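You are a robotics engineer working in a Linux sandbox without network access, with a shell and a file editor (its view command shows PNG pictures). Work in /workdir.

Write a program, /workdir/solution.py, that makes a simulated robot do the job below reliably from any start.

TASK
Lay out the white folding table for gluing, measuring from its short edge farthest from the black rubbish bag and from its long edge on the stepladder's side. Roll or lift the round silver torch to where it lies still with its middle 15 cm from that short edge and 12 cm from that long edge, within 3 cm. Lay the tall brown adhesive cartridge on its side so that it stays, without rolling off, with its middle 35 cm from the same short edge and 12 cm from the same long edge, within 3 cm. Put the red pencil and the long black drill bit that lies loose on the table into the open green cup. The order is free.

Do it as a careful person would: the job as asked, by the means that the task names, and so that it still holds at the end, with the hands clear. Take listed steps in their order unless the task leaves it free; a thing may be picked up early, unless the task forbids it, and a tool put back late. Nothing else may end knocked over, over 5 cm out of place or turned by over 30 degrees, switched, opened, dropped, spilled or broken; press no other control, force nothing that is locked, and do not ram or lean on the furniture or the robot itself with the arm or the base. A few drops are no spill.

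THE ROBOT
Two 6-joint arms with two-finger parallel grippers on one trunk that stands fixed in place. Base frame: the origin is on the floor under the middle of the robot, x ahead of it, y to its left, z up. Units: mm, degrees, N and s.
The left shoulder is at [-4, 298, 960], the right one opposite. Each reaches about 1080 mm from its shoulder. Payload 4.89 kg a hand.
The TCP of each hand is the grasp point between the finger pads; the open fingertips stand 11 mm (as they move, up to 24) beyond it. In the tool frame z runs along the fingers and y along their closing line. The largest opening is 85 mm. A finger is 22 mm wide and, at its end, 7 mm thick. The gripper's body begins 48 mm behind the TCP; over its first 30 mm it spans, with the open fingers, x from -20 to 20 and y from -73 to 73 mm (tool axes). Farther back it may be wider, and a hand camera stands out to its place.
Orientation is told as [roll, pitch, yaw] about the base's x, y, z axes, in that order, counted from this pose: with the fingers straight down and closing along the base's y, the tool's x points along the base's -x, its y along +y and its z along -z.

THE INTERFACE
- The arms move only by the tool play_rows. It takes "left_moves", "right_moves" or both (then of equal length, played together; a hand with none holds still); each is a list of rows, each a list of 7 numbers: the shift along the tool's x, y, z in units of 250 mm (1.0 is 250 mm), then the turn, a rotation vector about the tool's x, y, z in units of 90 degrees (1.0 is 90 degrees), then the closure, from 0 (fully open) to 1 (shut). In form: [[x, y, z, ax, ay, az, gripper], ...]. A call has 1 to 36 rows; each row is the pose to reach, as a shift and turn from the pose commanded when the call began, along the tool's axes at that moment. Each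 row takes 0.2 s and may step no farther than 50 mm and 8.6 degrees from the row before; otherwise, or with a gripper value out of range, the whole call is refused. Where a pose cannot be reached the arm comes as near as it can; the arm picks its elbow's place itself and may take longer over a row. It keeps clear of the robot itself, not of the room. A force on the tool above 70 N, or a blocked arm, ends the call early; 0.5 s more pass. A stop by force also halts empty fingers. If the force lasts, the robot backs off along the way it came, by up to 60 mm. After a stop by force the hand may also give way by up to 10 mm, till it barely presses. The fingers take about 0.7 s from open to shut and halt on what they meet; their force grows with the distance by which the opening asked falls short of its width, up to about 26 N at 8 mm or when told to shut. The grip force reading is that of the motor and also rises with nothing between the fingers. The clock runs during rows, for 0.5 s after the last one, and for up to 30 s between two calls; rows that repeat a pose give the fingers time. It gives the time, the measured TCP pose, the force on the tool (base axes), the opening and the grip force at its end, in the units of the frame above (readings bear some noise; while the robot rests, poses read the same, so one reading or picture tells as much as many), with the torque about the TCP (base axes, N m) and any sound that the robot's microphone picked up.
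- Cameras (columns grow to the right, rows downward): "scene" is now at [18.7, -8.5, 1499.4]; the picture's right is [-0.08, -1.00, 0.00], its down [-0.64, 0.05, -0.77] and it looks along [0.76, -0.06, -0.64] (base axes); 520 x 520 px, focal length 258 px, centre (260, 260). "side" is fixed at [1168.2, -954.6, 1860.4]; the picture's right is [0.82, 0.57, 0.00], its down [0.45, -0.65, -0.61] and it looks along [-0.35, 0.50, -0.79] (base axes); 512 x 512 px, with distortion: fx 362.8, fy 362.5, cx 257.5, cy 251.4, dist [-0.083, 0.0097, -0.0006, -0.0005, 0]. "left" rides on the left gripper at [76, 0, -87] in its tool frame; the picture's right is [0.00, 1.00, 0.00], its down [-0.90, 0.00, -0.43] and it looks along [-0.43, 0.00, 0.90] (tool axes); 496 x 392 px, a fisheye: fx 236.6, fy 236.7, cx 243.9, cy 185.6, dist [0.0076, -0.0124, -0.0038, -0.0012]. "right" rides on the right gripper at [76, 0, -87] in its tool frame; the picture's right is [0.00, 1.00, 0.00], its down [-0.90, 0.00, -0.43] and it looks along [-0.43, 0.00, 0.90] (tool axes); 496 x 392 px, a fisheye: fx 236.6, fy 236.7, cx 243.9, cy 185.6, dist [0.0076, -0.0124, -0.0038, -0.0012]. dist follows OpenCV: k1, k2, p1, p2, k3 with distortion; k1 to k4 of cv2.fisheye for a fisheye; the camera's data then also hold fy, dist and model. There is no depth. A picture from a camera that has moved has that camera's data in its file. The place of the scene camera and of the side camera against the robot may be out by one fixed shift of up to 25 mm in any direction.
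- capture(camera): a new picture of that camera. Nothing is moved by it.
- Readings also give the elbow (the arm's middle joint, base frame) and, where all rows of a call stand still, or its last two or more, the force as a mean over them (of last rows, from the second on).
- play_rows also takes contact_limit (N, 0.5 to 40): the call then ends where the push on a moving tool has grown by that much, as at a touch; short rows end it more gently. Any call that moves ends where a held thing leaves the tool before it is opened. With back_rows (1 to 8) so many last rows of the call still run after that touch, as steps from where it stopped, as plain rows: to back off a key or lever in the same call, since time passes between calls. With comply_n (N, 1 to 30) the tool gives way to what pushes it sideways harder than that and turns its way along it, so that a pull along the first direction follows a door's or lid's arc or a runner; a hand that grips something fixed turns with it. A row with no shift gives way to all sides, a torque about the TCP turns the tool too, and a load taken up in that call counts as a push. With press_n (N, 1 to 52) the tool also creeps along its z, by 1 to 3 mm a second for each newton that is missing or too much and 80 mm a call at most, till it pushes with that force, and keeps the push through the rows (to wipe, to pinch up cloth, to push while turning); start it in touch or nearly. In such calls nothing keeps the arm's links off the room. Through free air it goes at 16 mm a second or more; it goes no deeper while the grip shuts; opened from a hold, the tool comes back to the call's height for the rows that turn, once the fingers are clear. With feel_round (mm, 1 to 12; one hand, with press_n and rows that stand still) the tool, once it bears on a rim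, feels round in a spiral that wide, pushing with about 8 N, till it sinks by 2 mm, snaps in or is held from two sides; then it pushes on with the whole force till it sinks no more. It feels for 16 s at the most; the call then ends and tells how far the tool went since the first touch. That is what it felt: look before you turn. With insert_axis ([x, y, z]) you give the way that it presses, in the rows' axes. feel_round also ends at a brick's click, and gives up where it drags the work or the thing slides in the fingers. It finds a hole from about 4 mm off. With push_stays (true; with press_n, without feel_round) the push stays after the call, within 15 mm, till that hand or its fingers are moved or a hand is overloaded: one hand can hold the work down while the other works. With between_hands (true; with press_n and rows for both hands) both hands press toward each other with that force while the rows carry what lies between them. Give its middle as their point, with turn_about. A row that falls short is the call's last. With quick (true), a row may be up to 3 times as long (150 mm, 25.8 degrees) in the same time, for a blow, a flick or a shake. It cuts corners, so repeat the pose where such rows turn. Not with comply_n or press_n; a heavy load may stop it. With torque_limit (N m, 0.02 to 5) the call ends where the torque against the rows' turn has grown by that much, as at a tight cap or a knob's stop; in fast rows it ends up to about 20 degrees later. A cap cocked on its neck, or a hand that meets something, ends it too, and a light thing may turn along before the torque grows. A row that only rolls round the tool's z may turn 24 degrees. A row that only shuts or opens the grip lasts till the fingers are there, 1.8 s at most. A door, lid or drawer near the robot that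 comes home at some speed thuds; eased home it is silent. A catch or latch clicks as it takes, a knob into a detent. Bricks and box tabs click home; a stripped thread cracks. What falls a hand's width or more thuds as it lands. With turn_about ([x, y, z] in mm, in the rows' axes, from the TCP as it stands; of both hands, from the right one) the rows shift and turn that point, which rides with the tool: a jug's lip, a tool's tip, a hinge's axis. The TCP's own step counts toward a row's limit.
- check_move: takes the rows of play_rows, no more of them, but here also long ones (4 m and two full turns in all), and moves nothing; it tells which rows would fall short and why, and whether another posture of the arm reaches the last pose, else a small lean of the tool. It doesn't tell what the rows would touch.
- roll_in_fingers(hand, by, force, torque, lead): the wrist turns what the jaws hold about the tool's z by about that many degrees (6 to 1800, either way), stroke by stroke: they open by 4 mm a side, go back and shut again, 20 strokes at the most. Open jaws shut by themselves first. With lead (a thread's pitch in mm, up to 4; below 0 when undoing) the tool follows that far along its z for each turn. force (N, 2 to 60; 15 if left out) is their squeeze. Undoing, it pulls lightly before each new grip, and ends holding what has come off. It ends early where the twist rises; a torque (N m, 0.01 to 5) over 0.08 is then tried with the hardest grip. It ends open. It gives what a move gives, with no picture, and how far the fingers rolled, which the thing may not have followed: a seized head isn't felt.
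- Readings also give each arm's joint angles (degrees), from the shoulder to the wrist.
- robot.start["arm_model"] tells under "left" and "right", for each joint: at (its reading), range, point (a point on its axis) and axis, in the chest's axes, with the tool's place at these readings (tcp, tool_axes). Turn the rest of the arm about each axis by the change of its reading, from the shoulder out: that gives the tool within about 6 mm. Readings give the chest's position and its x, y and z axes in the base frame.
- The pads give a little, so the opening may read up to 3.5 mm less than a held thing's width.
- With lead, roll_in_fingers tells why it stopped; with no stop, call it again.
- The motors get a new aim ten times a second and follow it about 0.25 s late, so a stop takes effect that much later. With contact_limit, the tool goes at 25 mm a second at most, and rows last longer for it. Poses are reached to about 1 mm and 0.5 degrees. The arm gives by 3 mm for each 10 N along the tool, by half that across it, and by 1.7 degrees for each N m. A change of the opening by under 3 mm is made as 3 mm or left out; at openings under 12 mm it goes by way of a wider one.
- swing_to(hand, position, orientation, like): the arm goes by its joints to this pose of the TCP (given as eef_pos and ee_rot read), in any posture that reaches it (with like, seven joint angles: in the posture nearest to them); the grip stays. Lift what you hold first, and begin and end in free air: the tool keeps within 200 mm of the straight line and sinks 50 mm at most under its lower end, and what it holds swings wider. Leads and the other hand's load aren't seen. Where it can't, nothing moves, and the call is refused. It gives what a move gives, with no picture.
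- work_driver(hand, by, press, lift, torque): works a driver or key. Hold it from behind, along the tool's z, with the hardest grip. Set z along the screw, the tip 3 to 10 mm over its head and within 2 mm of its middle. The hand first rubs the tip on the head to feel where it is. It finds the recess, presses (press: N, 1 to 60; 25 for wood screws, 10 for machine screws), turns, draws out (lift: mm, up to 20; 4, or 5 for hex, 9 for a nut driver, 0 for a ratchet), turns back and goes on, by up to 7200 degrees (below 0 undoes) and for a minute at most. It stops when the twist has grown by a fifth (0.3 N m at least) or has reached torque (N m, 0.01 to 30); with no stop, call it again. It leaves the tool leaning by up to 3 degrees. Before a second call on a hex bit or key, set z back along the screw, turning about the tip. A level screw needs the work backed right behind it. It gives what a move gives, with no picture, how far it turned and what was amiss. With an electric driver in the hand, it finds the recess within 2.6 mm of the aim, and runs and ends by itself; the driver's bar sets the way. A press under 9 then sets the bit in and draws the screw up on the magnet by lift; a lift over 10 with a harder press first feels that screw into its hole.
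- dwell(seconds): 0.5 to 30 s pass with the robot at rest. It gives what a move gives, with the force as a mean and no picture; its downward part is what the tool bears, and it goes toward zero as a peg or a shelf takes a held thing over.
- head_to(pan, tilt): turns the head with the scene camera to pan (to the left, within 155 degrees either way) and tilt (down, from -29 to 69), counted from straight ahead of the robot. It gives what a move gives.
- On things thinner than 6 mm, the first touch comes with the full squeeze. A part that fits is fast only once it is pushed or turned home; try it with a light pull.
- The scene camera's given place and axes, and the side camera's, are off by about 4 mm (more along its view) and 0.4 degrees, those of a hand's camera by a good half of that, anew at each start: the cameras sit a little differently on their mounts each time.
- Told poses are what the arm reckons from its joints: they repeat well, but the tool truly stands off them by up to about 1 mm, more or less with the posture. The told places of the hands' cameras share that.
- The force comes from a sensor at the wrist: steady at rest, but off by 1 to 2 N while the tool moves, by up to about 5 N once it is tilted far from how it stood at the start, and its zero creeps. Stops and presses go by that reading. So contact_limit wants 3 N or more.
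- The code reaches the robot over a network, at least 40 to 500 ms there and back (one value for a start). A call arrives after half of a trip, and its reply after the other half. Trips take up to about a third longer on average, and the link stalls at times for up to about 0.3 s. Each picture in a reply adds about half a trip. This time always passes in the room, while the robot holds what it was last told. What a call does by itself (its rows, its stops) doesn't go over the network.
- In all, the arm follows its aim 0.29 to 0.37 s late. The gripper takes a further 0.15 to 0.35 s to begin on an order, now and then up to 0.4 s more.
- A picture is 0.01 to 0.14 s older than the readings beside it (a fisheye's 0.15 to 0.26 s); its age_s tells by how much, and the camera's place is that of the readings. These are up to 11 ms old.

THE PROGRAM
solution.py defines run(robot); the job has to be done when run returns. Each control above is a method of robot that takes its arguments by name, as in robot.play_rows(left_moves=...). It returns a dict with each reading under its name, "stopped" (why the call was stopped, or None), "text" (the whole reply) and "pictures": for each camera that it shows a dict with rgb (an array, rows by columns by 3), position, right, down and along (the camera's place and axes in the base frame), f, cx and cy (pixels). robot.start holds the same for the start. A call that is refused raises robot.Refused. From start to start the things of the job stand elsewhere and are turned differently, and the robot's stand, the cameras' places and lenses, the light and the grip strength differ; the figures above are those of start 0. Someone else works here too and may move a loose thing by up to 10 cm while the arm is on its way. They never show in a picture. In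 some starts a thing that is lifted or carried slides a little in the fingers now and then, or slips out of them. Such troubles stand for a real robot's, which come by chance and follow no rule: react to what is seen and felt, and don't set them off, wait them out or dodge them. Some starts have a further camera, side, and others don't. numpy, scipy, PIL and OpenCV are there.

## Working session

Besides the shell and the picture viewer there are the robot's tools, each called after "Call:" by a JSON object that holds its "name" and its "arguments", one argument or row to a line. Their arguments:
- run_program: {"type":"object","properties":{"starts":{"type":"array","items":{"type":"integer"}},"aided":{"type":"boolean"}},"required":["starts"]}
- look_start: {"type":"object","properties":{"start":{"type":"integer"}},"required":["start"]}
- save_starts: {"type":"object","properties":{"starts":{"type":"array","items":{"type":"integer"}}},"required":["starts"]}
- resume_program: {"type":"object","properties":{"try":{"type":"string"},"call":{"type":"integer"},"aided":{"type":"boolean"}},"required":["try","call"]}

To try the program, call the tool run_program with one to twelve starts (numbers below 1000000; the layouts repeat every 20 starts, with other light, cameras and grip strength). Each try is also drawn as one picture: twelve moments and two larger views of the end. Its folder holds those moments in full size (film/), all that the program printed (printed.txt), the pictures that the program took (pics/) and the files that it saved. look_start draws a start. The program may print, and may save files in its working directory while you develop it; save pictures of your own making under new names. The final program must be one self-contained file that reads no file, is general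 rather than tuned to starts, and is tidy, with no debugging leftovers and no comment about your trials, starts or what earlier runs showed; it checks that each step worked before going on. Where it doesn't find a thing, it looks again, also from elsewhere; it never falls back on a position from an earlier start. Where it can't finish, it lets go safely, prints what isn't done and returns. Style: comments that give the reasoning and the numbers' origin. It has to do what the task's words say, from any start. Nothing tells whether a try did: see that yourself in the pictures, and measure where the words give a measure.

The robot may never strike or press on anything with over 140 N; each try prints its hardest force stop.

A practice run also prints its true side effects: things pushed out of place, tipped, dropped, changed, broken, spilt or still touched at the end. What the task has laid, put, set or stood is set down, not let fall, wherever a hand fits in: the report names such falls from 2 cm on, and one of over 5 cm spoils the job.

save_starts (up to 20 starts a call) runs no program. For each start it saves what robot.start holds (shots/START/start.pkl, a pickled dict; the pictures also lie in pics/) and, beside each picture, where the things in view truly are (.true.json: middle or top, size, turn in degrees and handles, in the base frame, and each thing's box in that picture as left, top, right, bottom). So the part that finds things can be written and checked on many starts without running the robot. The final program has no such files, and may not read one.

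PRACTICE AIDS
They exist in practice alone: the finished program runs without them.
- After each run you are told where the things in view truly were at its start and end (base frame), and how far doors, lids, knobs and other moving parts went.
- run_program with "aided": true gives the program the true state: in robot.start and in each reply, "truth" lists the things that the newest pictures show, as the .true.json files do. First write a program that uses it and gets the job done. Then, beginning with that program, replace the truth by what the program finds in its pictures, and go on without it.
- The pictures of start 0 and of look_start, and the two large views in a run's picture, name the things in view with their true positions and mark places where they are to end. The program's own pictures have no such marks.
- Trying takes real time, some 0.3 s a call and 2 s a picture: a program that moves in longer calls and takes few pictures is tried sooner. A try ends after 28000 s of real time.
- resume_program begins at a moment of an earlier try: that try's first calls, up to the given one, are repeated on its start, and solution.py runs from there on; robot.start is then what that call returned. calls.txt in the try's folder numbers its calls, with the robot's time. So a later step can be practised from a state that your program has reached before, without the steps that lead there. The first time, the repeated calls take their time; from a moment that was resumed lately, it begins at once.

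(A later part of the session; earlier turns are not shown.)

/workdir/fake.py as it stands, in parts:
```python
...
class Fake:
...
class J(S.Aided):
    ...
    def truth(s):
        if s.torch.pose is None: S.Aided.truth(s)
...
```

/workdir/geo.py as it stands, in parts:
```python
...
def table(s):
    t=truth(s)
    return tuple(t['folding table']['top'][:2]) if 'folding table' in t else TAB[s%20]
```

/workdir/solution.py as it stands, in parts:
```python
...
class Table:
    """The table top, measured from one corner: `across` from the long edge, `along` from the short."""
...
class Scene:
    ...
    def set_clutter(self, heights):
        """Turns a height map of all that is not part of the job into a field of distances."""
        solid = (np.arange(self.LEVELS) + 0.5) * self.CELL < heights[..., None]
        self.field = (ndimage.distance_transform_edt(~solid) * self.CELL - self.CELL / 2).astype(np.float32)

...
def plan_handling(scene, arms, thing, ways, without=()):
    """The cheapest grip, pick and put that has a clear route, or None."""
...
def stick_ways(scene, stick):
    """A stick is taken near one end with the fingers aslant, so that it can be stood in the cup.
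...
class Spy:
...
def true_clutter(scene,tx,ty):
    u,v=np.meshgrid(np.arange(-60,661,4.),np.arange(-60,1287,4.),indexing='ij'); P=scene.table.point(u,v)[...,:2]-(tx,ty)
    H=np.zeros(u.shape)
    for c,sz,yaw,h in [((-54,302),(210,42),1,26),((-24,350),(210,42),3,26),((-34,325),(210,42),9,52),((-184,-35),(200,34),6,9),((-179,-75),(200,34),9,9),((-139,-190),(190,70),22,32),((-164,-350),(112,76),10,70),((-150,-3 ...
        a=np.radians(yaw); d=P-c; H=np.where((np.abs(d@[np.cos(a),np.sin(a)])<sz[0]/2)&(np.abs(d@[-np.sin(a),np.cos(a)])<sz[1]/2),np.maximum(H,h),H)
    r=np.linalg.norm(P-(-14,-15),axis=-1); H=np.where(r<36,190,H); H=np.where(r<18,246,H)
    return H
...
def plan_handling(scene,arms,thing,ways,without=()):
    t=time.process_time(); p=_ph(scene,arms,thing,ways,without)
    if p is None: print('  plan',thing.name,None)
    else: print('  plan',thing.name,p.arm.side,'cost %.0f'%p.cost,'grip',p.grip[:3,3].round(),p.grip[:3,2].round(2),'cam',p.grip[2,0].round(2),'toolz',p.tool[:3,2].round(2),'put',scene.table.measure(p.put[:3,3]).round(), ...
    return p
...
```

```bash
cd /workdir; cat > dbg.py <<'E'
import sys; sys.argv=['x']
from fake import *
from solution import *
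import solution
def setup(n):
    S.TRUTH.clear(); r=Fake(n); j=J(S.Spy(r)); tx,ty=table(n)
    j.scene.table=Table(np.array([tx-300,ty+613]),X,-Y); j.scene.set_clutter(true_clutter(j.scene,tx,ty)); j.truth(); j.cup_home=j.cup.pose
    return j
if __name__=='__main__':
  for n in range(20):
    j=setup(n); print('==',n)
    for st in (j.bit,j.pencil):
        p=solution.plan_handling(j.scene,j.arms,st,stick_ways(j.scene,st))
E
python3 dbg.py
```

```text
== 0
  plan bit right cost 11 grip [-52.  -0.  23.] [ 0.67  0.   -0.74] cam 0.67 toolz [ 0.05 -0.67 -0.74] put [148. 446.  64.] [-0.16 -0.41 -0.9 ] toolz [ 0.13  0.35 -0.93] 1.9s
  plan pencil left cost 10 grip [-65.  -0.  23.] [ 0.67  0.   -0.74] cam -0.67 toolz [ 0.67  0.05 -0.74] put [147. 448.  95.] [ 0.1   0.26 -0.96] toolz [-0.19 -0.49 -0.85] 1.6s
== 1
  plan bit right cost 14 grip [57.  0. 21.] [-0.79  0.   -0.62] cam 0.79 toolz [ 0.1  -0.78 -0.62] put [135. 463.  64.] [0.3  0.32 0.9 ] toolz [ 0.14  0.15 -0.98] 1.9s
  plan pencil left cost 10 grip [-65.  -0.  23.] [ 0.67  0.   -0.74] cam 0.67 toolz [-0.17 -0.65 -0.74] put [136. 461.  95.] [-0.19 -0.2  -0.96] toolz [ 0.36  0.39 -0.85] 1.6s
== 2
  plan bit right cost 9 grip [-52.  -0.  23.] [ 0.67  0.   -0.74] cam 0.67 toolz [ 0.32  0.59 -0.74] put [ 52. 460.  64.] [-0.34  0.28 -0.9 ] toolz [ 0.29 -0.24 -0.93] 2.7s
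  plan pencil None
== 3
  plan bit right cost 8 grip [52.  0. 23.] [-0.67  0.   -0.74] cam 0.67 toolz [ 0.13 -0.66 -0.74] put [141. 412.  64.] [-0.31  0.31  0.9 ] toolz [-0.26  0.26 -0.93] 1.7s
  plan pencil left cost 13 grip [-65.  -0.  23.] [ 0.67  0.   -0.74] cam -0.67 toolz [ 0.63 -0.23 -0.74] put [143. 410.  95.] [-0.19 -0.19 -0.96] toolz [ 0.37  0.37 -0.85] 2.4s
== 4
  plan bit right cost 11 grip [-52.  -0.  23.] [ 0.67  0.   -0.74] cam 0.67 toolz [ 0.05 -0.67 -0.74] put [ 59. 370.  64.] [ 0.32 -0.3  -0.9 ] toolz [-0.27  0.26 -0.93] 1.8s
  plan pencil left cost 35 grip [65.  0. 23.] [-0.67  0.   -0.74] cam 0.67 toolz [ 0.67  0.05 -0.74] put [ 59. 370.  80.] [-0.19 -0.2   0.96] toolz [-0.37 -0.38 -0.85] 2.1s
== 5
  plan bit right cost 11 grip [-52.  -0.  23.] [ 0.67  0.   -0.74] cam 0.67 toolz [ 0.05 -0.67 -0.74] put [ 95. 427.  64.] [ 0.29 -0.33 -0.9 ] toolz [-0.25  0.28 -0.93] 1.8s
  plan pencil right cost 17 grip [-65.  -0.  23.] [ 0.67  0.   -0.74] cam -0.67 toolz [ 0.67  0.04 -0.74] put [ 96. 429.  95.] [-0.18  0.21 -0.96] toolz [ 0.35 -0.4  -0.85] 2.2s
== 6
  plan bit right cost 11 grip [-52.  -0.  23.] [ 0.67  0.   -0.74] cam 0.67 toolz [ 0.05 -0.67 -0.74] put [ 64. 388.  64.] [-0.23 -0.38 -0.9 ] toolz [ 0.19  0.32 -0.93] 1.8s
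  plan pencil left cost 12 grip [-59.  -0.  24.] [ 0.5   0.   -0.87] cam -0.5 toolz [ 0.47 -0.17 -0.87] put [ 63. 390.  95.] [ 0.14  0.24 -0.96] toolz [-0.36 -0.6  -0.72] 1.9s
== 7
  plan bit right cost 11 grip [-52.  -0.  23.] [ 0.67  0.   -0.74] cam 0.67 toolz [ 0.05 -0.67 -0.74] put [165. 420.  64.] [-0.08 -0.43 -0.9 ] toolz [ 0.07  0.37 -0.93] 1.9s
  plan pencil left cost 11 grip [-65.  -0.  23.] [ 0.67  0.   -0.74] cam 0.67 toolz [ 0.63 -0.23 -0.74] put [165. 422.  95.] [ 0.05  0.27 -0.96] toolz [-0.09 -0.52 -0.85] 1.8s
== 8
  plan bit right cost 11 grip [-52.  -0.  23.] [ 0.67  0.   -0.74] cam 0.67 toolz [ 0.05 -0.67 -0.74] put [ 74. 446.  64.] [-0.25 -0.36 -0.9 ] toolz [ 0.21  0.31 -0.93] 2.1s
  plan pencil None
== 9
  plan bit right cost 11 grip [-52.  -0.  23.] [ 0.67  0.   -0.74] cam 0.67 toolz [ 0.05 -0.67 -0.74] put [138. 440.  64.] [-0.05 -0.44 -0.9 ] toolz [ 0.04  0.37 -0.93] 1.8s
  plan pencil right cost 10 grip [-65.  -0.  23.] [ 0.67  0.   -0.74] cam 0.67 toolz [ 0.63 -0.23 -0.74] put [138. 438.  95.] [-0.03 -0.27 -0.96] toolz [ 0.06  0.53 -0.85] 2.2s
== 10
  plan bit right cost 11 grip [-52.  -0.  23.] [ 0.67  0.   -0.74] cam 0.67 toolz [ 0.05 -0.67 -0.74] put [109. 418.  64.] [ 0.24 -0.37 -0.9 ] toolz [-0.2   0.31 -0.93] 2.0s
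  plan pencil right cost 22 grip [-52.  -0.  24.] [ 0.26  0.   -0.97] cam -0.26 toolz [ 0.2   0.16 -0.97] put [110. 420.  95.] [-0.15  0.23 -0.96] toolz [ 0.47 -0.72 -0.52] 2.3s
== 11
  plan bit right cost 63 grip [52.  0. 23.] [-0.67  0.   -0.74] cam 0.67 toolz [ 0.06 -0.67 -0.74] put [159. 441.  64.] [-0.16  0.41  0.9 ] toolz [-0.14  0.35 -0.93] 1.9s
  plan pencil right cost 11 grip [-65.  -0.  23.] [ 0.67  0.   -0.74] cam 0.67 toolz [ 0.63 -0.23 -0.74] put [158. 439.  95.] [ 0.1  -0.26 -0.96] toolz [-0.2   0.49 -0.85] 1.8s
== 12
  plan bit right cost 48 grip [47.  0. 24.] [-0.5   0.   -0.87] cam 0.5 toolz [-0.06 -0.5  -0.87] put [ 64. 446.  64.] [-0.21  0.38  0.9 ] toolz [-0.27  0.49 -0.83] 2.0s
  plan pencil right cost 80 grip [56.  0. 22.] [ 0.  0. -1.] cam -0.0 toolz [-0. -0. -1.] put [ 64. 446.  80.] [-0.13  0.24  0.96] toolz [-0.47  0.84 -0.28] 2.1s
== 13
  plan bit right cost 20 grip [-57.  -0.  21.] [ 0.79  0.   -0.62] cam 0.79 toolz [ 0.07 -0.79 -0.62] put [133. 440.  64.] [-0.35 -0.26 -0.9 ] toolz [ 0.17  0.13 -0.98] 1.9s
  plan pencil left cost 13 grip [-65.  -0.  23.] [ 0.67  0.   -0.74] cam 0.67 toolz [ 0.67  0.02 -0.74] put [134. 442.  95.] [-0.17  0.22 -0.96] toolz [ 0.32 -0.42 -0.85] 2.5s
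== 14
  plan bit right cost 65 grip [-57.  -0.  21.] [ 0.79  0.   -0.62] cam 0.79 toolz [ 0.79 -0.05 -0.62] put [125. 441.  64.] [-0.33  0.29 -0.9 ] toolz [ 0.16 -0.14 -0.98] 3.3s
  plan pencil left cost 11 grip [-65.  -0.  23.] [ 0.67  0.   -0.74] cam -0.67 toolz [ 0.67  0.06 -0.74] put [124. 443.  95.] [ 0.18  0.21 -0.96] toolz [-0.35 -0.4  -0.85] 2.1s
== 15
  plan bit right cost 11 grip [-52.  -0.  23.] [ 0.67  0.   -0.74] cam 0.67 toolz [ 0.05 -0.67 -0.74] put [113. 433.  64.] [-0.2  -0.39 -0.9 ] toolz [ 0.17  0.33 -0.93] 2.1s
  plan pencil left cost 69 grip [-69.  -0.  21.] [ 0.79  0.   -0.62] cam 0.79 toolz [ 0.74 -0.27 -0.62] put [112. 435.  95.] [ 0.13  0.25 -0.96] toolz [-0.17 -0.33 -0.93] 1.7s
== 16
  plan bit right cost 8 grip [-52.  -0.  23.] [ 0.67  0.   -0.74] cam 0.67 toolz [-0.07  0.67 -0.74] put [111. 464.  64.] [-0.41 -0.16 -0.9 ] toolz [ 0.35  0.13 -0.93] 3.0s
  plan pencil None
== 17
  plan bit right cost 11 grip [-52.  -0.  23.] [ 0.67  0.   -0.74] cam 0.67 toolz [ 0.05 -0.67 -0.74] put [ 52. 475.  64.] [-0.29 -0.33 -0.9 ] toolz [ 0.25  0.28 -0.93] 2.2s
  plan pencil None
== 18
  plan bit right cost 11 grip [-52.  -0.  23.] [ 0.67  0.   -0.74] cam 0.67 toolz [ 0.05 -0.67 -0.74] put [ 47. 460.  64.] [-0.3  -0.32 -0.9 ] toolz [ 0.26  0.27 -0.93] 2.0s
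  plan pencil None
== 19
  plan bit right cost 27 grip [-57.  -0.  21.] [ 0.79  0.   -0.62] cam 0.79 toolz [ 0.19  0.76 -0.62] put [102. 473.  64.] [-0.36 -0.25 -0.9 ] toolz [ 0.17  0.12 -0.98] 3.2s
  plan pencil right cost 17 grip [-69.  -0.  21.] [ 0.79  0.   -0.62] cam 0.79 toolz [ 0.77 -0.18 -0.62] put [101. 471.  95.] [ 0.16 -0.23 -0.96] toolz [-0.21  0.31 -0.93] 2.0s
```

```bash
cd /workdir; ls; wc -l src/*; cat src/a_head.py src/b_things.py
```

```text
dbg.py
exp.py
fake.py
feas.py
geo.py
gp.py
gp2.py
lib0.py
mont.py
pics
pm.py
runs
shots
solution.py
src
start0
summ.py
t.py
v
   92 src/a_head.py
   79 src/b_things.py
  161 src/c_arm.py
  317 src/e_plan.py
  207 src/f_job.py
   90 src/z_aided.py
  946 total
"""Lay out the folding table for gluing.

The hand cameras survey the table: its edges, the five things of the job and a height map of
everything else. Then each thing is gripped, carried and set down along a path that is checked
against that picture of the table, with a new look before every grip and after every release.
All lengths are in mm, angles in degrees, forces in N; poses are 4 x 4 matrices in the base frame.
"""
import itertools

import cv2
import numpy as np
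from scipy import ndimage
from scipy.spatial.transform import Rotation

# The table, as measured: height of its top over the floor, width and length.
TOP, TABLE_WIDTH, TABLE_LENGTH = 880.0, 600.0, 1226.0
# Goals from the task: (from the long edge, from the short edge), each good within 30 mm.
GOALS = {"torch": (120.0, 150.0), "cartridge": (120.0, 350.0)}
GOAL_AIM = 16.0      # how far off the goal a thing may be planned, to find room for it
GOAL_CHECK = 24.0    # how far off it may be seen at the end: the rest of the 30 mm is for the camera
CUP_SHIFT, CUP_TURN = 40.0, 20.0   # the cup may end 50 mm and 30 degrees off; the rest is margin
X, Y, Z = np.eye(3)


class Setback(Exception):
    """A step did not go as planned; the table is looked at again and the step tried anew."""


# ---------------------------------------------------------------------------------- geometry

def unit(v):
    return v / np.maximum(np.linalg.norm(v, axis=-1, keepdims=True), 1e-9)


def shift(by):
    """Pose(s) that only shift."""
    by = np.asarray(by, float)
    out = np.tile(np.eye(4), by.shape[:-1] + (1, 1))
    out[..., :3, 3] = by
    return out


def turn(axis, degrees):
    """Pose(s) that only turn about one axis through the origin."""
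    angle = np.radians(np.asarray(degrees, float))[..., None, None]
    k = np.zeros((4, 4))
    k[:3, :3] = np.cross(np.eye(3), axis)
    return np.eye(4) + np.sin(angle) * k + (1 - np.cos(angle)) * (k @ k)


def apply(poses, points):
    """Points (n, 3) carried along by pose(s): (..., n, 3)."""
    return points @ np.swapaxes(poses[..., :3, :3], -1, -2) + poses[..., None, :3, 3]


def upright(x, y, z, yaw):
    """Pose(s) at a place, turned about the vertical only."""
    x, y, z, yaw = np.broadcast_arrays(x, y, z, yaw)
    return shift(np.stack([x, y, z], -1)) @ turn(Z, yaw)


def yaw_of(poses):
    return np.degrees(np.arctan2(poses[..., 1, 0], poses[..., 0, 0]))


def wrap(degrees, period=360.0):
    return (degrees + period / 2) % period - period / 2


def grid(*axes):
    """Every combination of the given values, one flat array for each axis."""
    return [a.ravel() for a in np.meshgrid(*axes, indexing="ij")]


def gap(a, b):
    """Distance and angle between two poses."""
    angle = Rotation.from_matrix(a[:3, :3].T @ b[:3, :3]).magnitude()
    return np.linalg.norm(a[:3, 3] - b[:3, 3]), np.degrees(angle)


def chain(a, b, count, radius):
    """Balls (x, y, z, radius) along a line. Hands and held things are checked as such balls."""
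    return np.c_[np.linspace(a, b, count), np.full(count, radius)]


def carry_balls(poses, balls):
    centres = apply(poses, balls[:, :3])
    return np.concatenate([centres, np.broadcast_to(balls[:, 3:], centres.shape[:-1] + (1,))], -1)


DOWN = turn(Y, 180.0)   # the tool's axes with the fingers straight down, as the interface gives them

# ---------------------------------------------------------------------------------- the things

class Rod:
    """A long round thing. Its frame has the origin at its middle and x along it."""

    def __init__(self, name, parts, rest, thickness):
        self.name = name
        self.parts = parts           # cylinders (from, to, radius) along x
        self.rest = rest             # height of its axis as it lies on the table
        self.thickness = thickness   # what the fingers close on
        self.ends = parts[0][0], parts[-1][1]
        self.pose = None             # None while it is not known where it is
        self.balls = np.concatenate([
            chain(X * (a + r / 2), X * (b - r / 2), int((b - a) / max(r * 0.7, 8)) + 1, r)
            for a, b, r in parts])

    def distance(self, points, pose=None):
        pose = self.pose if pose is None else pose
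        offset = points - pose[:3, 3]
        along = offset @ pose[:3, 0]
        off = np.sqrt(np.maximum(np.einsum("...i,...i", offset, offset) - along ** 2, 0))
        return np.minimum.reduce([
            corner_distance(off - r, np.abs(along - (a + b) / 2) - (b - a) / 2) for a, b, r in self.parts])

    @property
    def standing(self):
        return self.pose[2, 0] > 0.9


class Cup:
    """The open square cup. Its frame has the origin under its middle, on the table."""
    name = "cup"
    height, foot, rim, corner, thickness, floor = 110.0, 45.0, 52.5, 10.0, 3.0, 4.0   # as measured

    def __init__(self):
        self.pose = None
        self.balls = np.concatenate([
            np.c_[self.outline(z, 5)[0] - 6 * self.outline(z, 5)[1], np.full(24, 6.0)]
            for z in (6, 25, 45, 75, 104)])

    def half_width(self, z):
        return self.foot + (self.rim - self.foot) * np.clip(z / self.height, 0, 1)

    def outline(self, z, per_side):
        """Points round the wall's outside at a height, and the outward direction at each."""
        half = self.half_width(z)
        flat, bulge = half - self.corner, half - self.corner * (1 - np.sqrt(0.5))
        points = np.array([(half, t, z) for t in np.linspace(-flat, flat, per_side)] + [(bulge, bulge, z)])
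        normals = np.array([X] * per_side + [unit(X + Y)])
        sides = turn(Z, [0, 90, 180, 270])
        return apply(sides, points).reshape(-1, 3), apply(sides, normals).reshape(-1, 3)

    def outside(self, local):
        """How far points of the cup's frame lie outside its wall, seen from above."""
        flat = self.half_width(local[..., 2]) - self.corner
        return corner_distance(np.abs(local[..., 0]) - flat, np.abs(local[..., 1]) - flat) - self.corner

    def distance(self, points, pose=None):
        pose = self.pose if pose is None else pose
        local = (points - pose[:3, 3]) @ pose[:3, :3]
        wall = np.abs(self.outside(local) + self.thickness / 2) - self.thickness / 2
        return corner_distance(wall, local[..., 2] - self.height)


def corner_distance(a, b):
    """Signed distance to a shape, from the signed distances to two of its faces at right angles."""
    return np.hypot(np.maximum(a, 0), np.maximum(b, 0)) + np.minimum(np.maximum(a, b), 0)


def make_things():
    """The five things, with sizes measured from close pictures. x points to head, nozzle or point."""
    return {thing.name: thing for thing in (
        Rod("torch", [(-83.5, 35, 15), (35, 55, 19), (55, 83.5, 22)], rest=19.0, thickness=29.5),
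        Rod("cartridge", [(-142.5, 77, 24), (77, 142.5, 6)], rest=23.5, thickness=46.5),
        Rod("pencil", [(-72.5, 72.5, 7), (72.5, 88, 4)], rest=3.5, thickness=14.0),
        Rod("bit", [(-60, 60, 4)], rest=4.0, thickness=8.0),
        Cup())}
```

```bash
cd /workdir; cat src/c_arm.py
```

```text
# ---------------------------------------------------------------------------------- the arms

def knuckle(opening):
    """(y, z) in the tool frame of the joint that carries a pad: it rides on a 57.5 mm link."""
    y = opening / 2 + 7.5
    return y, np.sqrt(57.5 ** 2 - (y - 13.2) ** 2) - 77.5


def fingertip(opening):
    """How far the fingertips stand beyond the TCP: 11 mm when open, 24 mm when shut."""
    return knuckle(opening)[1] + 44.5


def hand_balls(opening):
    """The hand in its tool frame, as measured from pictures of one hand taken by the other."""
    y, z = knuckle(opening)
    lever = (57 + opening * 0.07, -63 - opening * 0.28)   # outer joint of the linkage
    finger = np.concatenate(
        [chain((x, y - 3.5, z + 40), (x, y - 3.5, z + 13), 4, 4.5) for x in (-7, 0, 7)]
        + [chain((x, y + 2, z + 4), (x, y + 17, z - 6), 2, 8) for x in (-6, 6)]
        + [chain((x, y + 18, z - 15), (x, *lever), 4, 8) for x in (-6, 6)]
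        + [chain((x, y, z), (x, 18, -70), 4, 7) for x in (-13, 13)]
        + [chain((0, 14, -76), (0, 32, -82), 2, 18)])
    body = [chain((0, 0, -118), (0, 0, -268), 7, 40),     # gripper's body and wrist
            chain((-42, 0, -92), (-42, 0, -104), 2, 20),  # box on the back
            chain((45, 0, -117), (60, 0, -109), 2, 11),   # camera's strut
            chain((80, -9, -94), (80, 9, -94), 2, 19)]    # camera
    return np.concatenate([finger, finger * (1, -1, 1, 1)] + body)


def signed_angle(axis, a, b):
    """The turn about an axis that takes direction a to direction b."""
    across = np.sum(a * b, -1) - (a @ axis) * (b @ axis)
    return np.degrees(np.arctan2(np.cross(a, b) @ axis, across))


class Arm:
    """One arm: its kinematics from the start's arm model, and its moves."""

    def __init__(self, robot, side):
        self.robot, self.side = robot, side
        model = robot.start["arm_model"][side]
        chest = shift(robot.start["chest position"])
        chest[:3, :3] = np.transpose(robot.start["chest axes"])
        real = [i for i, (low, high) in enumerate(model["range"]) if high > low]
        self.zero, self.limits = np.array(model["at"])[real], np.array(model["range"])[real]
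        self.points = apply(chest, np.array(model["point"])[real])
        self.axes = unit(np.array(model["axis"])[real] @ chest[:3, :3].T)
        self.tool = shift(model["tcp"])
        self.tool[:3, :3] = Rotation.from_matrix(np.transpose(model["tool_axes"])).as_matrix()
        self.tool = chest @ self.tool
        # Where the last two joints' axes meet.
        self.wrist = self.points[5] + self.axes[5] * ((self.points[4] - self.points[5]) @ self.axes[5])
        # Forearm and wrist housings; each housing reaches on by a good half past its joint.
        elbow, first, second = self.points[2:5]
        self.links = {2: chain(elbow, first, 10, 52),
                      3: chain(first + 0.2 * (first - second), second, 5, 45),
                      4: chain(second + 0.25 * (second - self.wrist), self.wrist, 4, 43)}
        self.asked = 85.0   # the opening last asked for
        self.read(robot.start)

    def read(self, reply):
        self.pose = shift(reply[self.side + "_eef_pos"])
        self.pose[:3, :3] = Rotation.from_euler("xyz", reply[self.side + "_ee_rot"], degrees=True).as_matrix()
        self.pose = self.pose @ DOWN
        self.opening = reply[self.side + "_opening"]

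    def joint(self, i, change):
        return shift(self.points[i]) @ turn(self.axes[i], change) @ shift(-self.points[i])

    def link_poses(self, angles):
        return list(itertools.accumulate(
            (self.joint(i, angles[..., i] - self.zero[i]) for i in range(6)), np.matmul))

    def solve(self, poses):
        """Joint angles for tool poses (n, 4, 4) in the start's posture, and which are well in reach.

        Joints 2 to 4 are parallel, so the angles follow one by one; each is taken out of the
        remaining motion as soon as it is known.
        """
        axes, points = self.axes, self.points
        motion = poses @ np.linalg.inv(self.tool)
        changes = []

        def take(i, change):
            changes.append(change)
            return self.joint(i, -change) @ motion

        def flat(v, axis):
            return v - (v @ axis)[..., None] * axis

        def moved(point):
            return apply(motion, point[None])[:, 0]

        # The wrist always keeps the same distance from the plane in which the arm folds.
        out, out_0 = flat(moved(self.wrist) - points[0], axes[0]), flat(self.wrist - points[0], axes[0])
        sine = np.clip((out_0 @ axes[1]) / np.linalg.norm(out, axis=-1), -1, 1)[:, None]
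        hand = np.sign(np.cross(axes[0], out_0) @ axes[1])
        normal = sine * unit(out) + hand * np.sqrt(1 - sine ** 2) * np.cross(axes[0], unit(out))
        motion = take(0, signed_angle(axes[0], axes[1], normal))
        # The fifth axis is square to both that plane's normal and the tool, which fixes the forearm's end.
        fifth = unit(np.cross(axes[1], motion[:, :3, :3] @ axes[5]))
        fifth *= np.sign(np.cross(axes[1], axes[5]) @ axes[4])
        end = moved(self.wrist) - fifth * ((self.wrist - points[4]) @ axes[4])
        upper, fore = flat(points[2] - points[1], axes[1]), flat(points[4] - points[2], axes[1])
        span = flat(end - points[1], axes[1])
        cosine = (np.sum(span ** 2, -1) - upper @ upper - fore @ fore) / (2 * np.sqrt((upper @ upper) * (fore @ fore)))
        bend = np.degrees(np.arccos(np.clip(cosine, -1, 1))) - signed_angle(axes[2], upper, fore)
        swing = signed_angle(axes[1], upper + apply(turn(axes[2], bend), fore[None])[:, 0], span)
        motion = take(1, swing)
        motion = take(2, bend)
        fifth = np.einsum("nij,nj->ni", turn(axes[1], -swing - bend)[:, :3, :3], fifth)
        motion = take(3, signed_angle(axes[3], axes[4], fifth))
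        motion = take(4, signed_angle(axes[4], axes[5], motion[:, :3, :3] @ axes[5]))
        take(5, signed_angle(axes[5], self.tool[:3, 0], motion[:, :3, :3] @ self.tool[:3, 0]))
        middle = self.limits.mean(1)
        angles = middle + wrap(self.zero + np.stack(changes, -1) - middle)
        # Keep 4 degrees off the stops, and off the straight elbow and wrist, where joints would race.
        good = np.all((angles > self.limits[:, 0] + 4) & (angles < self.limits[:, 1] - 4), -1)
        return angles, good & (angles[:, 2] > 14) & (np.abs(angles[:, 4] - 90) < 70)

    def balls(self, poses, angles, opening):
        """Hand and arm at each pose: (n, balls, 4)."""
        links = self.link_poses(angles)
        return np.concatenate([carry_balls(poses, hand_balls(opening))]
                              + [carry_balls(links[i], balls) for i, balls in self.links.items()], -2)

    def play(self, poses, **options):
        """Runs through the poses, one row each. Returns whether it was stopped on the way."""
        poses = list(poses)
        while poses:
            rows = []
            for pose in poses[:36]:
                step = np.linalg.inv(self.pose) @ pose
                spin = Rotation.from_matrix(step[:3, :3]).as_rotvec(degrees=True)
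                if rows and np.linalg.norm(spin) > 160:   # a rotation vector flips at 180 degrees
                    break
                rows.append([*(step[:3, 3] / 250).tolist(), *(spin / 90).tolist(), 1 - self.asked / 85])
            poses = poses[len(rows):]
            reply = self.robot.play_rows(**{self.side + "_moves": rows}, **options)
            self.read(reply)
            if reply["stopped"]:
                return True
            if np.linalg.norm(self.pose[:3, 3] - pose[:3, 3]) > 60:
                return True
        return False

    def line(self, goal, step, **options):
        """Goes straight to a pose nearby, `step` mm a row. Returns whether it was stopped."""
        distance, angle = gap(self.pose, goal)
        shares = np.linspace(0, 1, int(max(distance / step, angle / 5)) + 2)[1:, None]
        spin = Rotation.from_matrix(self.pose[:3, :3].T @ goal[:3, :3]).as_rotvec()
        poses = shift(self.pose[:3, 3] + shares * (goal[:3, 3] - self.pose[:3, 3]))
        poses[:, :3, :3] = self.pose[:3, :3] @ Rotation.from_rotvec(shares * spin).as_matrix()
        return self.play(poses, **options)

    def grip(self, opening):
        self.asked = float(opening)
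        self.play([self.pose] * 3)
```

```bash
cd /workdir; cat src/e_plan.py
```

```text
# ---------------------------------------------------------------------------------- planning

class Table:
    """The table top, measured from one corner: `across` from the long edge, `along` from the short."""

    def __init__(self, corner, across, along):
        self.corner, self.axes = np.r_[corner[:2], TOP], np.array([across, along, Z])

    def point(self, across, along, height=0.0):
        return self.corner + np.stack(np.broadcast_arrays(across, along, height), -1) @ self.axes

    def measure(self, points):
        return (points - self.corner) @ self.axes.T

    def inset(self, points):
        """How far points lie inside the table's outline."""
        local = self.measure(points)[..., :2]
        return np.minimum(local, (TABLE_WIDTH, TABLE_LENGTH) - local).min(-1)


class Scene:
    """What stands on the table, for judging how near a hand or a held thing comes to it."""
    CELL, BORDER, LEVELS = 4.0, 60.0, 85   # the clutter map: cell, rim round the table, 340 mm high

    def __init__(self):
        self.table = None
        self.things = make_things()
        self.field = None

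    def set_clutter(self, heights):
        """Turns a height map of all that is not part of the job into a field of distances."""
        solid = (np.arange(self.LEVELS) + 0.5) * self.CELL < heights[..., None]
        self.field = (ndimage.distance_transform_edt(~solid) * self.CELL - self.CELL / 2).astype(np.float32)

    def clutter_distance(self, points):
        cells = (self.table.measure(points) + (self.BORDER, self.BORDER, -self.CELL / 2)) / self.CELL
        inside = np.clip(cells, 0, np.array(self.field.shape) - 1)
        near = ndimage.map_coordinates(self.field, np.moveaxis(inside, -1, 0), order=1)
        return np.hypot(near, np.linalg.norm((cells - inside) * self.CELL, axis=-1))

    def clearance(self, balls, without=()):
        """The least gap from each set of balls (..., n, 4) to the clutter and the other things."""
        centres = balls[..., :3]
        distance = self.clutter_distance(centres)
        for thing in self.things.values():
            if thing.pose is not None and thing not in without:
                distance = np.minimum(distance, thing.distance(centres))
        return (distance - balls[..., 3]).min(-1)


def crowding(clearance, least=2.0):
    """Cost of a gap: none from 25 mm on, 100 at a touch, and barred under `least`."""
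    return np.where(clearance < least, np.inf, 100 * np.maximum(1 - clearance / 25, 0) ** 2)


def underside(balls):
    return (balls[..., 2] - balls[..., 3]).min(-1) - TOP


def rate(scene, arm, tools, back, opening, without):
    """Cost of working at each tool pose and of the straight way in to it from `back` (a shift)."""
    stages = [shift(back * share) @ tools for share in (0, 0.25, 0.6, 1)]
    solved = [arm.solve(stage) for stage in stages]
    good = np.all([ok & (np.abs(angles - solved[0][0]).max(-1) < 60) for angles, ok in solved], 0)
    cost, clear = np.full(len(tools), np.inf), np.inf
    if good.any():
        for stage, (angles, _) in zip(stages, solved):
            balls = arm.balls(stage[good], angles[good], opening)
            clear = np.minimum(clear, scene.clearance(balls, without))
            # Only the fingers (the smallest balls) may come right down to the table.
            clear = np.minimum(clear, 2 * underside(balls[:, balls[0, :, 3] > 5]))
        cost[good] = crowding(clear)
    return cost, solved[0][0]


def find_route(scene, arm, start, goal, opening, cargo=None, without=(), lift=0.0):
    """A clear way between two tool poses, as rows, or None. `cargo`: held balls in the tool frame.

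    The tool rises, passes one free point and comes down again. It turns as it would if the joints
    went evenly from end to end, so that the wrist turns the way its stops allow. Of many such ways
    the cheapest wins: short and roomy and, with cargo, low and over the table in case it slips.
    """
    step, count = (35.0, 500) if cargo is None else (22.0, 900)
    ends = np.stack([start, goal])
    end_angles, _ = arm.solve(ends)

    def attitude(shares):
        return arm.link_poses(end_angles[0] + shares[:, None] * (end_angles[1] - end_angles[0]))[-1] @ arm.tool

    def body(poses, angles):
        balls = arm.balls(poses, angles, opening)
        return balls if cargo is None else np.concatenate([balls, carry_balls(poses, cargo)], -2)

    marks = Rotation.from_matrix(attitude(np.linspace(0, 1, 41))[:, :3, :3])
    turn_rows = 40 * np.degrees((marks[:-1].inv() * marks[1:]).magnitude().max()) / (7.5 if cargo is None else 5.5)
    end_balls = body(ends, end_angles)
    least = min(6.0, scene.clearance(end_balls, without).min() - 1.5)
    lowest = min(8.0, underside(end_balls).min() - 0.5)

    random = np.random.default_rng(0)
    size = np.linspace(0, 1, count)[:, None] ** 0.7   # from the straight line to wide detours
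    first = start[:3, 3] + Z * (lift + 260 * size * random.random((count, 1)) ** 1.5)
    last = goal[:3, 3] + Z * 260 * size * random.random((count, 1)) ** 1.5
    where = random.uniform(0.15, 0.85, (count, 1))
    middle = first + where * (last - first) + size * random.uniform((-260, -200, -20), (120, 200, 200), (count, 3))
    turned = np.clip(where + size * random.uniform(-1, 1, (count, 1)), 0, 1)[:, 0]
    corners = np.stack(np.broadcast_arrays(start[:3, 3], first, middle, last, goal[:3, 3]), 1)
    lengths = np.linalg.norm(np.diff(corners, axis=1), axis=-1)
    best, best_cost = None, np.inf
    for i in np.argsort(lengths.sum(1)):
        if lengths[i].sum() >= best_cost:
            break
        shares = np.array([0, 0, turned[i], 1, 1])
        rows = np.ceil(np.maximum(lengths[i] / step, np.diff(shares) * turn_rows)).astype(int)
        # Every corner is repeated, or the arm, which lags by 0.3 s, would cut it.
        at = np.concatenate([np.r_[np.linspace(k, k + 1, n + 1)[1:], k + 1] for k, n in enumerate(rows) if n] or [[4]])
        poses = attitude(np.interp(at, range(5), shares))
        poses[:, :3, 3] = np.stack([np.interp(at, range(5), c) for c in corners[i].T], -1)
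        angles, good = arm.solve(poses)
        if not good[np.argmax(good):].all() or np.abs(np.diff(np.r_[end_angles[:1], angles], axis=0)).max() > 25:
            continue
        balls = body(poses, angles)
        if underside(balls).min() < lowest:
            continue
        cost = lengths[i].sum()
        if cargo is not None:
            held = balls[:, -len(cargo):]
            off_table = np.maximum(50 - scene.table.inset(held[..., :3].mean(1)), 0)
            cost += step * np.sum(underside(held) / 100 + off_table / 10)
        if cost < best_cost:
            cost += step * np.sum(crowding(scene.clearance(balls, without) * 0.7, least * 0.7)) / 8
        if cost < best_cost:
            best, best_cost = poses, cost
    return best


class Way:
    """One kind of handling: each of the grips may go with each of the picks and each of the puts.

    Grips are tool poses in the thing's frame; picks and puts are poses of the thing (more than one
    pick where it is round); each comes with a cost. `drop` is the length of the last, straight way down.
    """

    def __init__(self, grips, picks, puts, drop):
        self.grips, self.picks, self.puts, self.drop = grips, picks, puts, drop


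class Plan:
    """One hand's grip on a thing, where it takes it and where it sets it down."""

    def __init__(self, cost, arm, grip, pick, back, put, drop):
        self.cost, self.arm, self.grip, self.put, self.drop = cost, arm, grip, put, drop
        self.tool, self.back = pick @ grip, back


def openings(thing):
    """Finger opening on the way in (10 mm spare a side for the camera's error), and for letting go."""
    return thing.thickness + 20, thing.thickness + 12


def cargo_of(thing, grip):
    return carry_balls(np.linalg.inv(grip), thing.balls)


def rate_puts(scene, arm, thing, grip, way, without):
    puts, put_costs = way.puts
    cost, angles = rate(scene, arm, puts @ grip, Z * max(way.drop, 70), openings(thing)[1], without)
    return cost + put_costs, angles


def plan_handling(scene, arms, thing, ways, without=()):
    """The cheapest grip, pick and put that has a clear route, or None."""
    without = (thing, *without)
    plans = []
    for way, arm in itertools.product(ways, arms):
        (grips, grip_costs), (picks, pick_costs) = way.grips, way.picks
        if not len(way.puts[0]):
            continue
        tools = (picks[None] @ grips[:, None]).reshape(-1, 4, 4)
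        # A standing rod is met along the fingers; all else from above.
        back = -100 * tools[:, :3, 2] if picks[0][2, 0] > 0.9 else np.tile(90 * Z, (len(tools), 1))
        costs, angles = rate(scene, arm, tools, back, openings(thing)[0], without)
        costs = costs.reshape(len(grips), -1) + grip_costs[:, None] + pick_costs
        for g in np.argsort(costs.min(1))[:14]:
            p = np.argmin(costs[g])
            if np.isfinite(costs[g, p]):
                put_costs, put_angles = rate_puts(scene, arm, thing, grips[g], way, without)
                total = costs[g, p] + put_costs + np.abs(put_angles - angles[g * len(picks) + p]).max(-1) / 15
                k = np.argmin(total)
                plans.append(Plan(total[k], arm, grips[g], picks[p], back[g * len(picks) + p], way.puts[0][k], way.drop))
    for plan in sorted((p for p in plans if np.isfinite(p.cost)), key=lambda p: p.cost)[:6]:
        if find_route(scene, plan.arm, plan.tool, shift(Z * plan.drop) @ plan.put @ plan.grip, thing.thickness,
                      cargo_of(thing, plan.grip), without, lift=min(plan.drop, 20)) is not None:
            return plan
    return None


def rod_grips(rod, places, tilts, cost):
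    """Grips across a rod. A positive tilt leans the fingers toward its +x end."""
    place, tilt, flip = grid(places, tilts, (0, 180))
    tools = turn(Y, -tilt) @ turn(Z, flip) @ DOWN
    tip, angle = fingertip(rod.thickness), np.radians(tilt)
    if rod.rest < 10:
        # Flat on the table: the pads' lowest corner goes to 1 mm above it.
        corner = tools[:, :3, 2] * tip - np.sign(tilt)[:, None] * 11 * turn(Y, -tilt)[:, :3, 0]
        tools[:, :3, 3] = place[:, None] * X + (1 - rod.rest) * Z - corner
    else:
        # Round: its axis lies 13 mm up the pads, or less where the tips would come within 4 mm of the table.
        depth = np.minimum(13, (rod.rest - 4 - 11 * np.abs(np.sin(angle))) / np.cos(angle))
        tools[:, :3, 3] = place[:, None] * X - tools[:, :3, 2] * (tip - depth)[:, None]
    return tools, cost(place, tilt)


def rolled(pose, rolls, cost_per_degree):
    return pose @ turn(X, rolls), cost_per_degree * np.abs(np.array(rolls, float))


def usable(scene, thing, poses, costs, without=(), least=2.0):
    """The poses at which the thing itself has room, with the cost of crowding added."""
    costs = costs + crowding(scene.clearance(carry_balls(poses, thing.balls), (thing, *without)), least)
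    return poses[np.isfinite(costs)], costs[np.isfinite(costs)]


def cheapest(poses, costs, count):
    order = np.argsort(costs)[:count]
    return poses[order], costs[order]


def goal_poses(scene, rod):
    """Lying poses with the middle near the rod's goal, in every direction, and what the miss costs."""
    across, along, yaw = grid(*[np.arange(-16, 17, 4)] * 2, np.arange(0, 360, 5))
    miss = np.hypot(across, along)
    centres = scene.table.point(GOALS[rod.name][0] + across, GOALS[rod.name][1] + along, rod.rest)
    near = miss <= GOAL_AIM
    return (shift(centres) @ turn(Z, yaw))[near], 25 * (miss[near] / GOAL_AIM) ** 2


def torch_ways(scene):
    torch = scene.things["torch"]
    poses, costs = goal_poses(scene, torch)
    # Square to the long edge it leaves most room for the cartridge, and would not roll toward that edge.
    costs = costs + 30 * np.abs(poses[:, :3, 0] @ scene.table.axes[1])
    # The switch begins at the middle and runs toward the head, so the fingers keep to the tail's side.
    grips = rod_grips(torch, (-18, -35), (-20, 0, 20), lambda place, tilt: -(place + 18) / 2 + np.abs(tilt) / 4)
    return [Way(grips, rolled(torch.pose, (0,), 0), cheapest(*usable(scene, torch, poses, costs), 80), 20)]


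def cup_poses(scene, centre, reach, turns, step):
    """Places for the cup round a pose, with its whole foot on the table's flat, and how far off they are."""
    dx, dy, yaw = grid(*[np.arange(-(reach // step), reach // step + 1) * step] * 2, turns)
    poses = upright(centre[0, 3] + dx, centre[1, 3] + dy, TOP, yaw_of(centre) + yaw)
    cup = scene.things["cup"]
    foot = cup.outline(0, 2)[0]
    allowed = min(6.0, scene.table.inset(apply(centre, foot)).min()) - 0.01
    good = (np.hypot(dx, dy) <= reach) & (scene.table.inset(apply(poses, foot)).min(-1) >= allowed)
    return poses[good], np.hypot(dx, dy)[good], np.abs(yaw)[good]


def cup_end_poses(scene, home, without):
    """Where the cup may stand at the end, with the cost of leaving it there."""
    poses, distance, angle = cup_poses(scene, home, CUP_SHIFT, (-CUP_TURN, -CUP_TURN / 2, 0, CUP_TURN / 2, CUP_TURN), 4.0)
    costs = 25 * (distance / CUP_SHIFT) ** 2 + 12 * (angle / CUP_TURN) ** 2
    clear = scene.clearance(carry_balls(poses, scene.things["cup"].balls), without)
    good = clear >= min(3.0, clear[np.argmin(costs)])
    return poses[good], costs[good] + crowding(2 * clear[good], -np.inf) / 4


def cartridge_ways(scene, puts):
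    """Its weight centres about 30 mm from the middle toward the base: the nearer the grip, the less it twists."""
    cartridge = scene.things["cartridge"]
    poses, costs = cheapest(*puts, 60)
    rolls, roll_costs = rolled(poses[:, None], (-15, 0, 15), 0.4)
    puts = rolls.reshape(-1, 4, 4), (costs[:, None] + roll_costs).ravel()
    if cartridge.standing:
        grips = rod_grips(cartridge, (-35, -15, 5, 20), (-35, -25, -10),
                          lambda place, tilt: ((place + 30) / 10) ** 2)
        picks = rolled(cartridge.pose, np.arange(0, 360, 10), 0)
    else:
        grips = rod_grips(cartridge, (-70, -50, -30, -10, 10), (-25, 0, 25),
                          lambda place, tilt: ((place + 30) / 10) ** 2 + np.abs(tilt) / 5)
        picks = rolled(cartridge.pose, (-15, 0, 15), 0.4)
    return [Way(grips, picks, puts, 40)]


def cup_ways(scene, puts):
    """The cup is wider than the hand, so one wall is pinched, at its middle and 20 mm deep."""
    cup = scene.things["cup"]
    wall, tilt, flip = grid((0, 90, 180, 270), (-25, 0, 25), (0, 180))
    slope = np.degrees(np.arctan2(cup.rim - cup.foot, cup.height))
    rim = shift((0, cup.rim - cup.thickness / 2, cup.height)) @ turn(X, -slope)
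    grips = turn(Z, wall) @ rim @ turn(Y, tilt) @ turn(Z, flip) @ DOWN @ shift(Z * (20 - fingertip(0)))
    return [Way((grips, np.abs(tilt) / 4), (cup.pose[None], np.zeros(1)), cheapest(*puts, 40), 6)]


def stick_ways(scene, stick):
    """A stick is taken near one end with the fingers aslant, so that it can be stood in the cup.

    There it leans away from the hand, with its lower end 3 mm above the floor.
    """
    cup = scene.things["cup"]
    ways = []
    for down in (1, -1):   # which end goes down
        top, bottom = (stick.parts[0][0], stick.ends[1]) if down > 0 else (stick.parts[0][1], stick.ends[0])
        grips = rod_grips(stick, (top + down * 16,), down * np.array((0, 15, 30, 42, 52)),
                          lambda place, tilt: np.abs(np.abs(tilt) - 42) / 5)
        heading, lean, aside, roll = grid(np.arange(0, 360, 15), (16, 26), (-18, 0, 18), (0,))
        foot = np.stack([abs(top - bottom) / 2 * np.sin(np.radians(lean)), aside, np.full(len(lean), cup.floor + 6)], -1)
        poses = (cup.pose @ turn(Z, heading) @ shift(foot) @ turn(Y, 90 - lean) @ turn(X, roll)
                 @ turn(Z, 90 - 90 * down) @ shift(-bottom * X))
        clear = np.min([scene.clearance(carry_balls(shift(Z * up) @ poses, stick.balls), (stick,))
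                        for up in range(0, 120, 12)], 0)
        costs = crowding(clear, 4.0) + (26 - lean) / 2
        good = np.isfinite(costs)
        ways.append(Way(grips, rolled(stick.pose, (0,), 0), (poses[good], costs[good]), cup.height + 12))
    return ways
```

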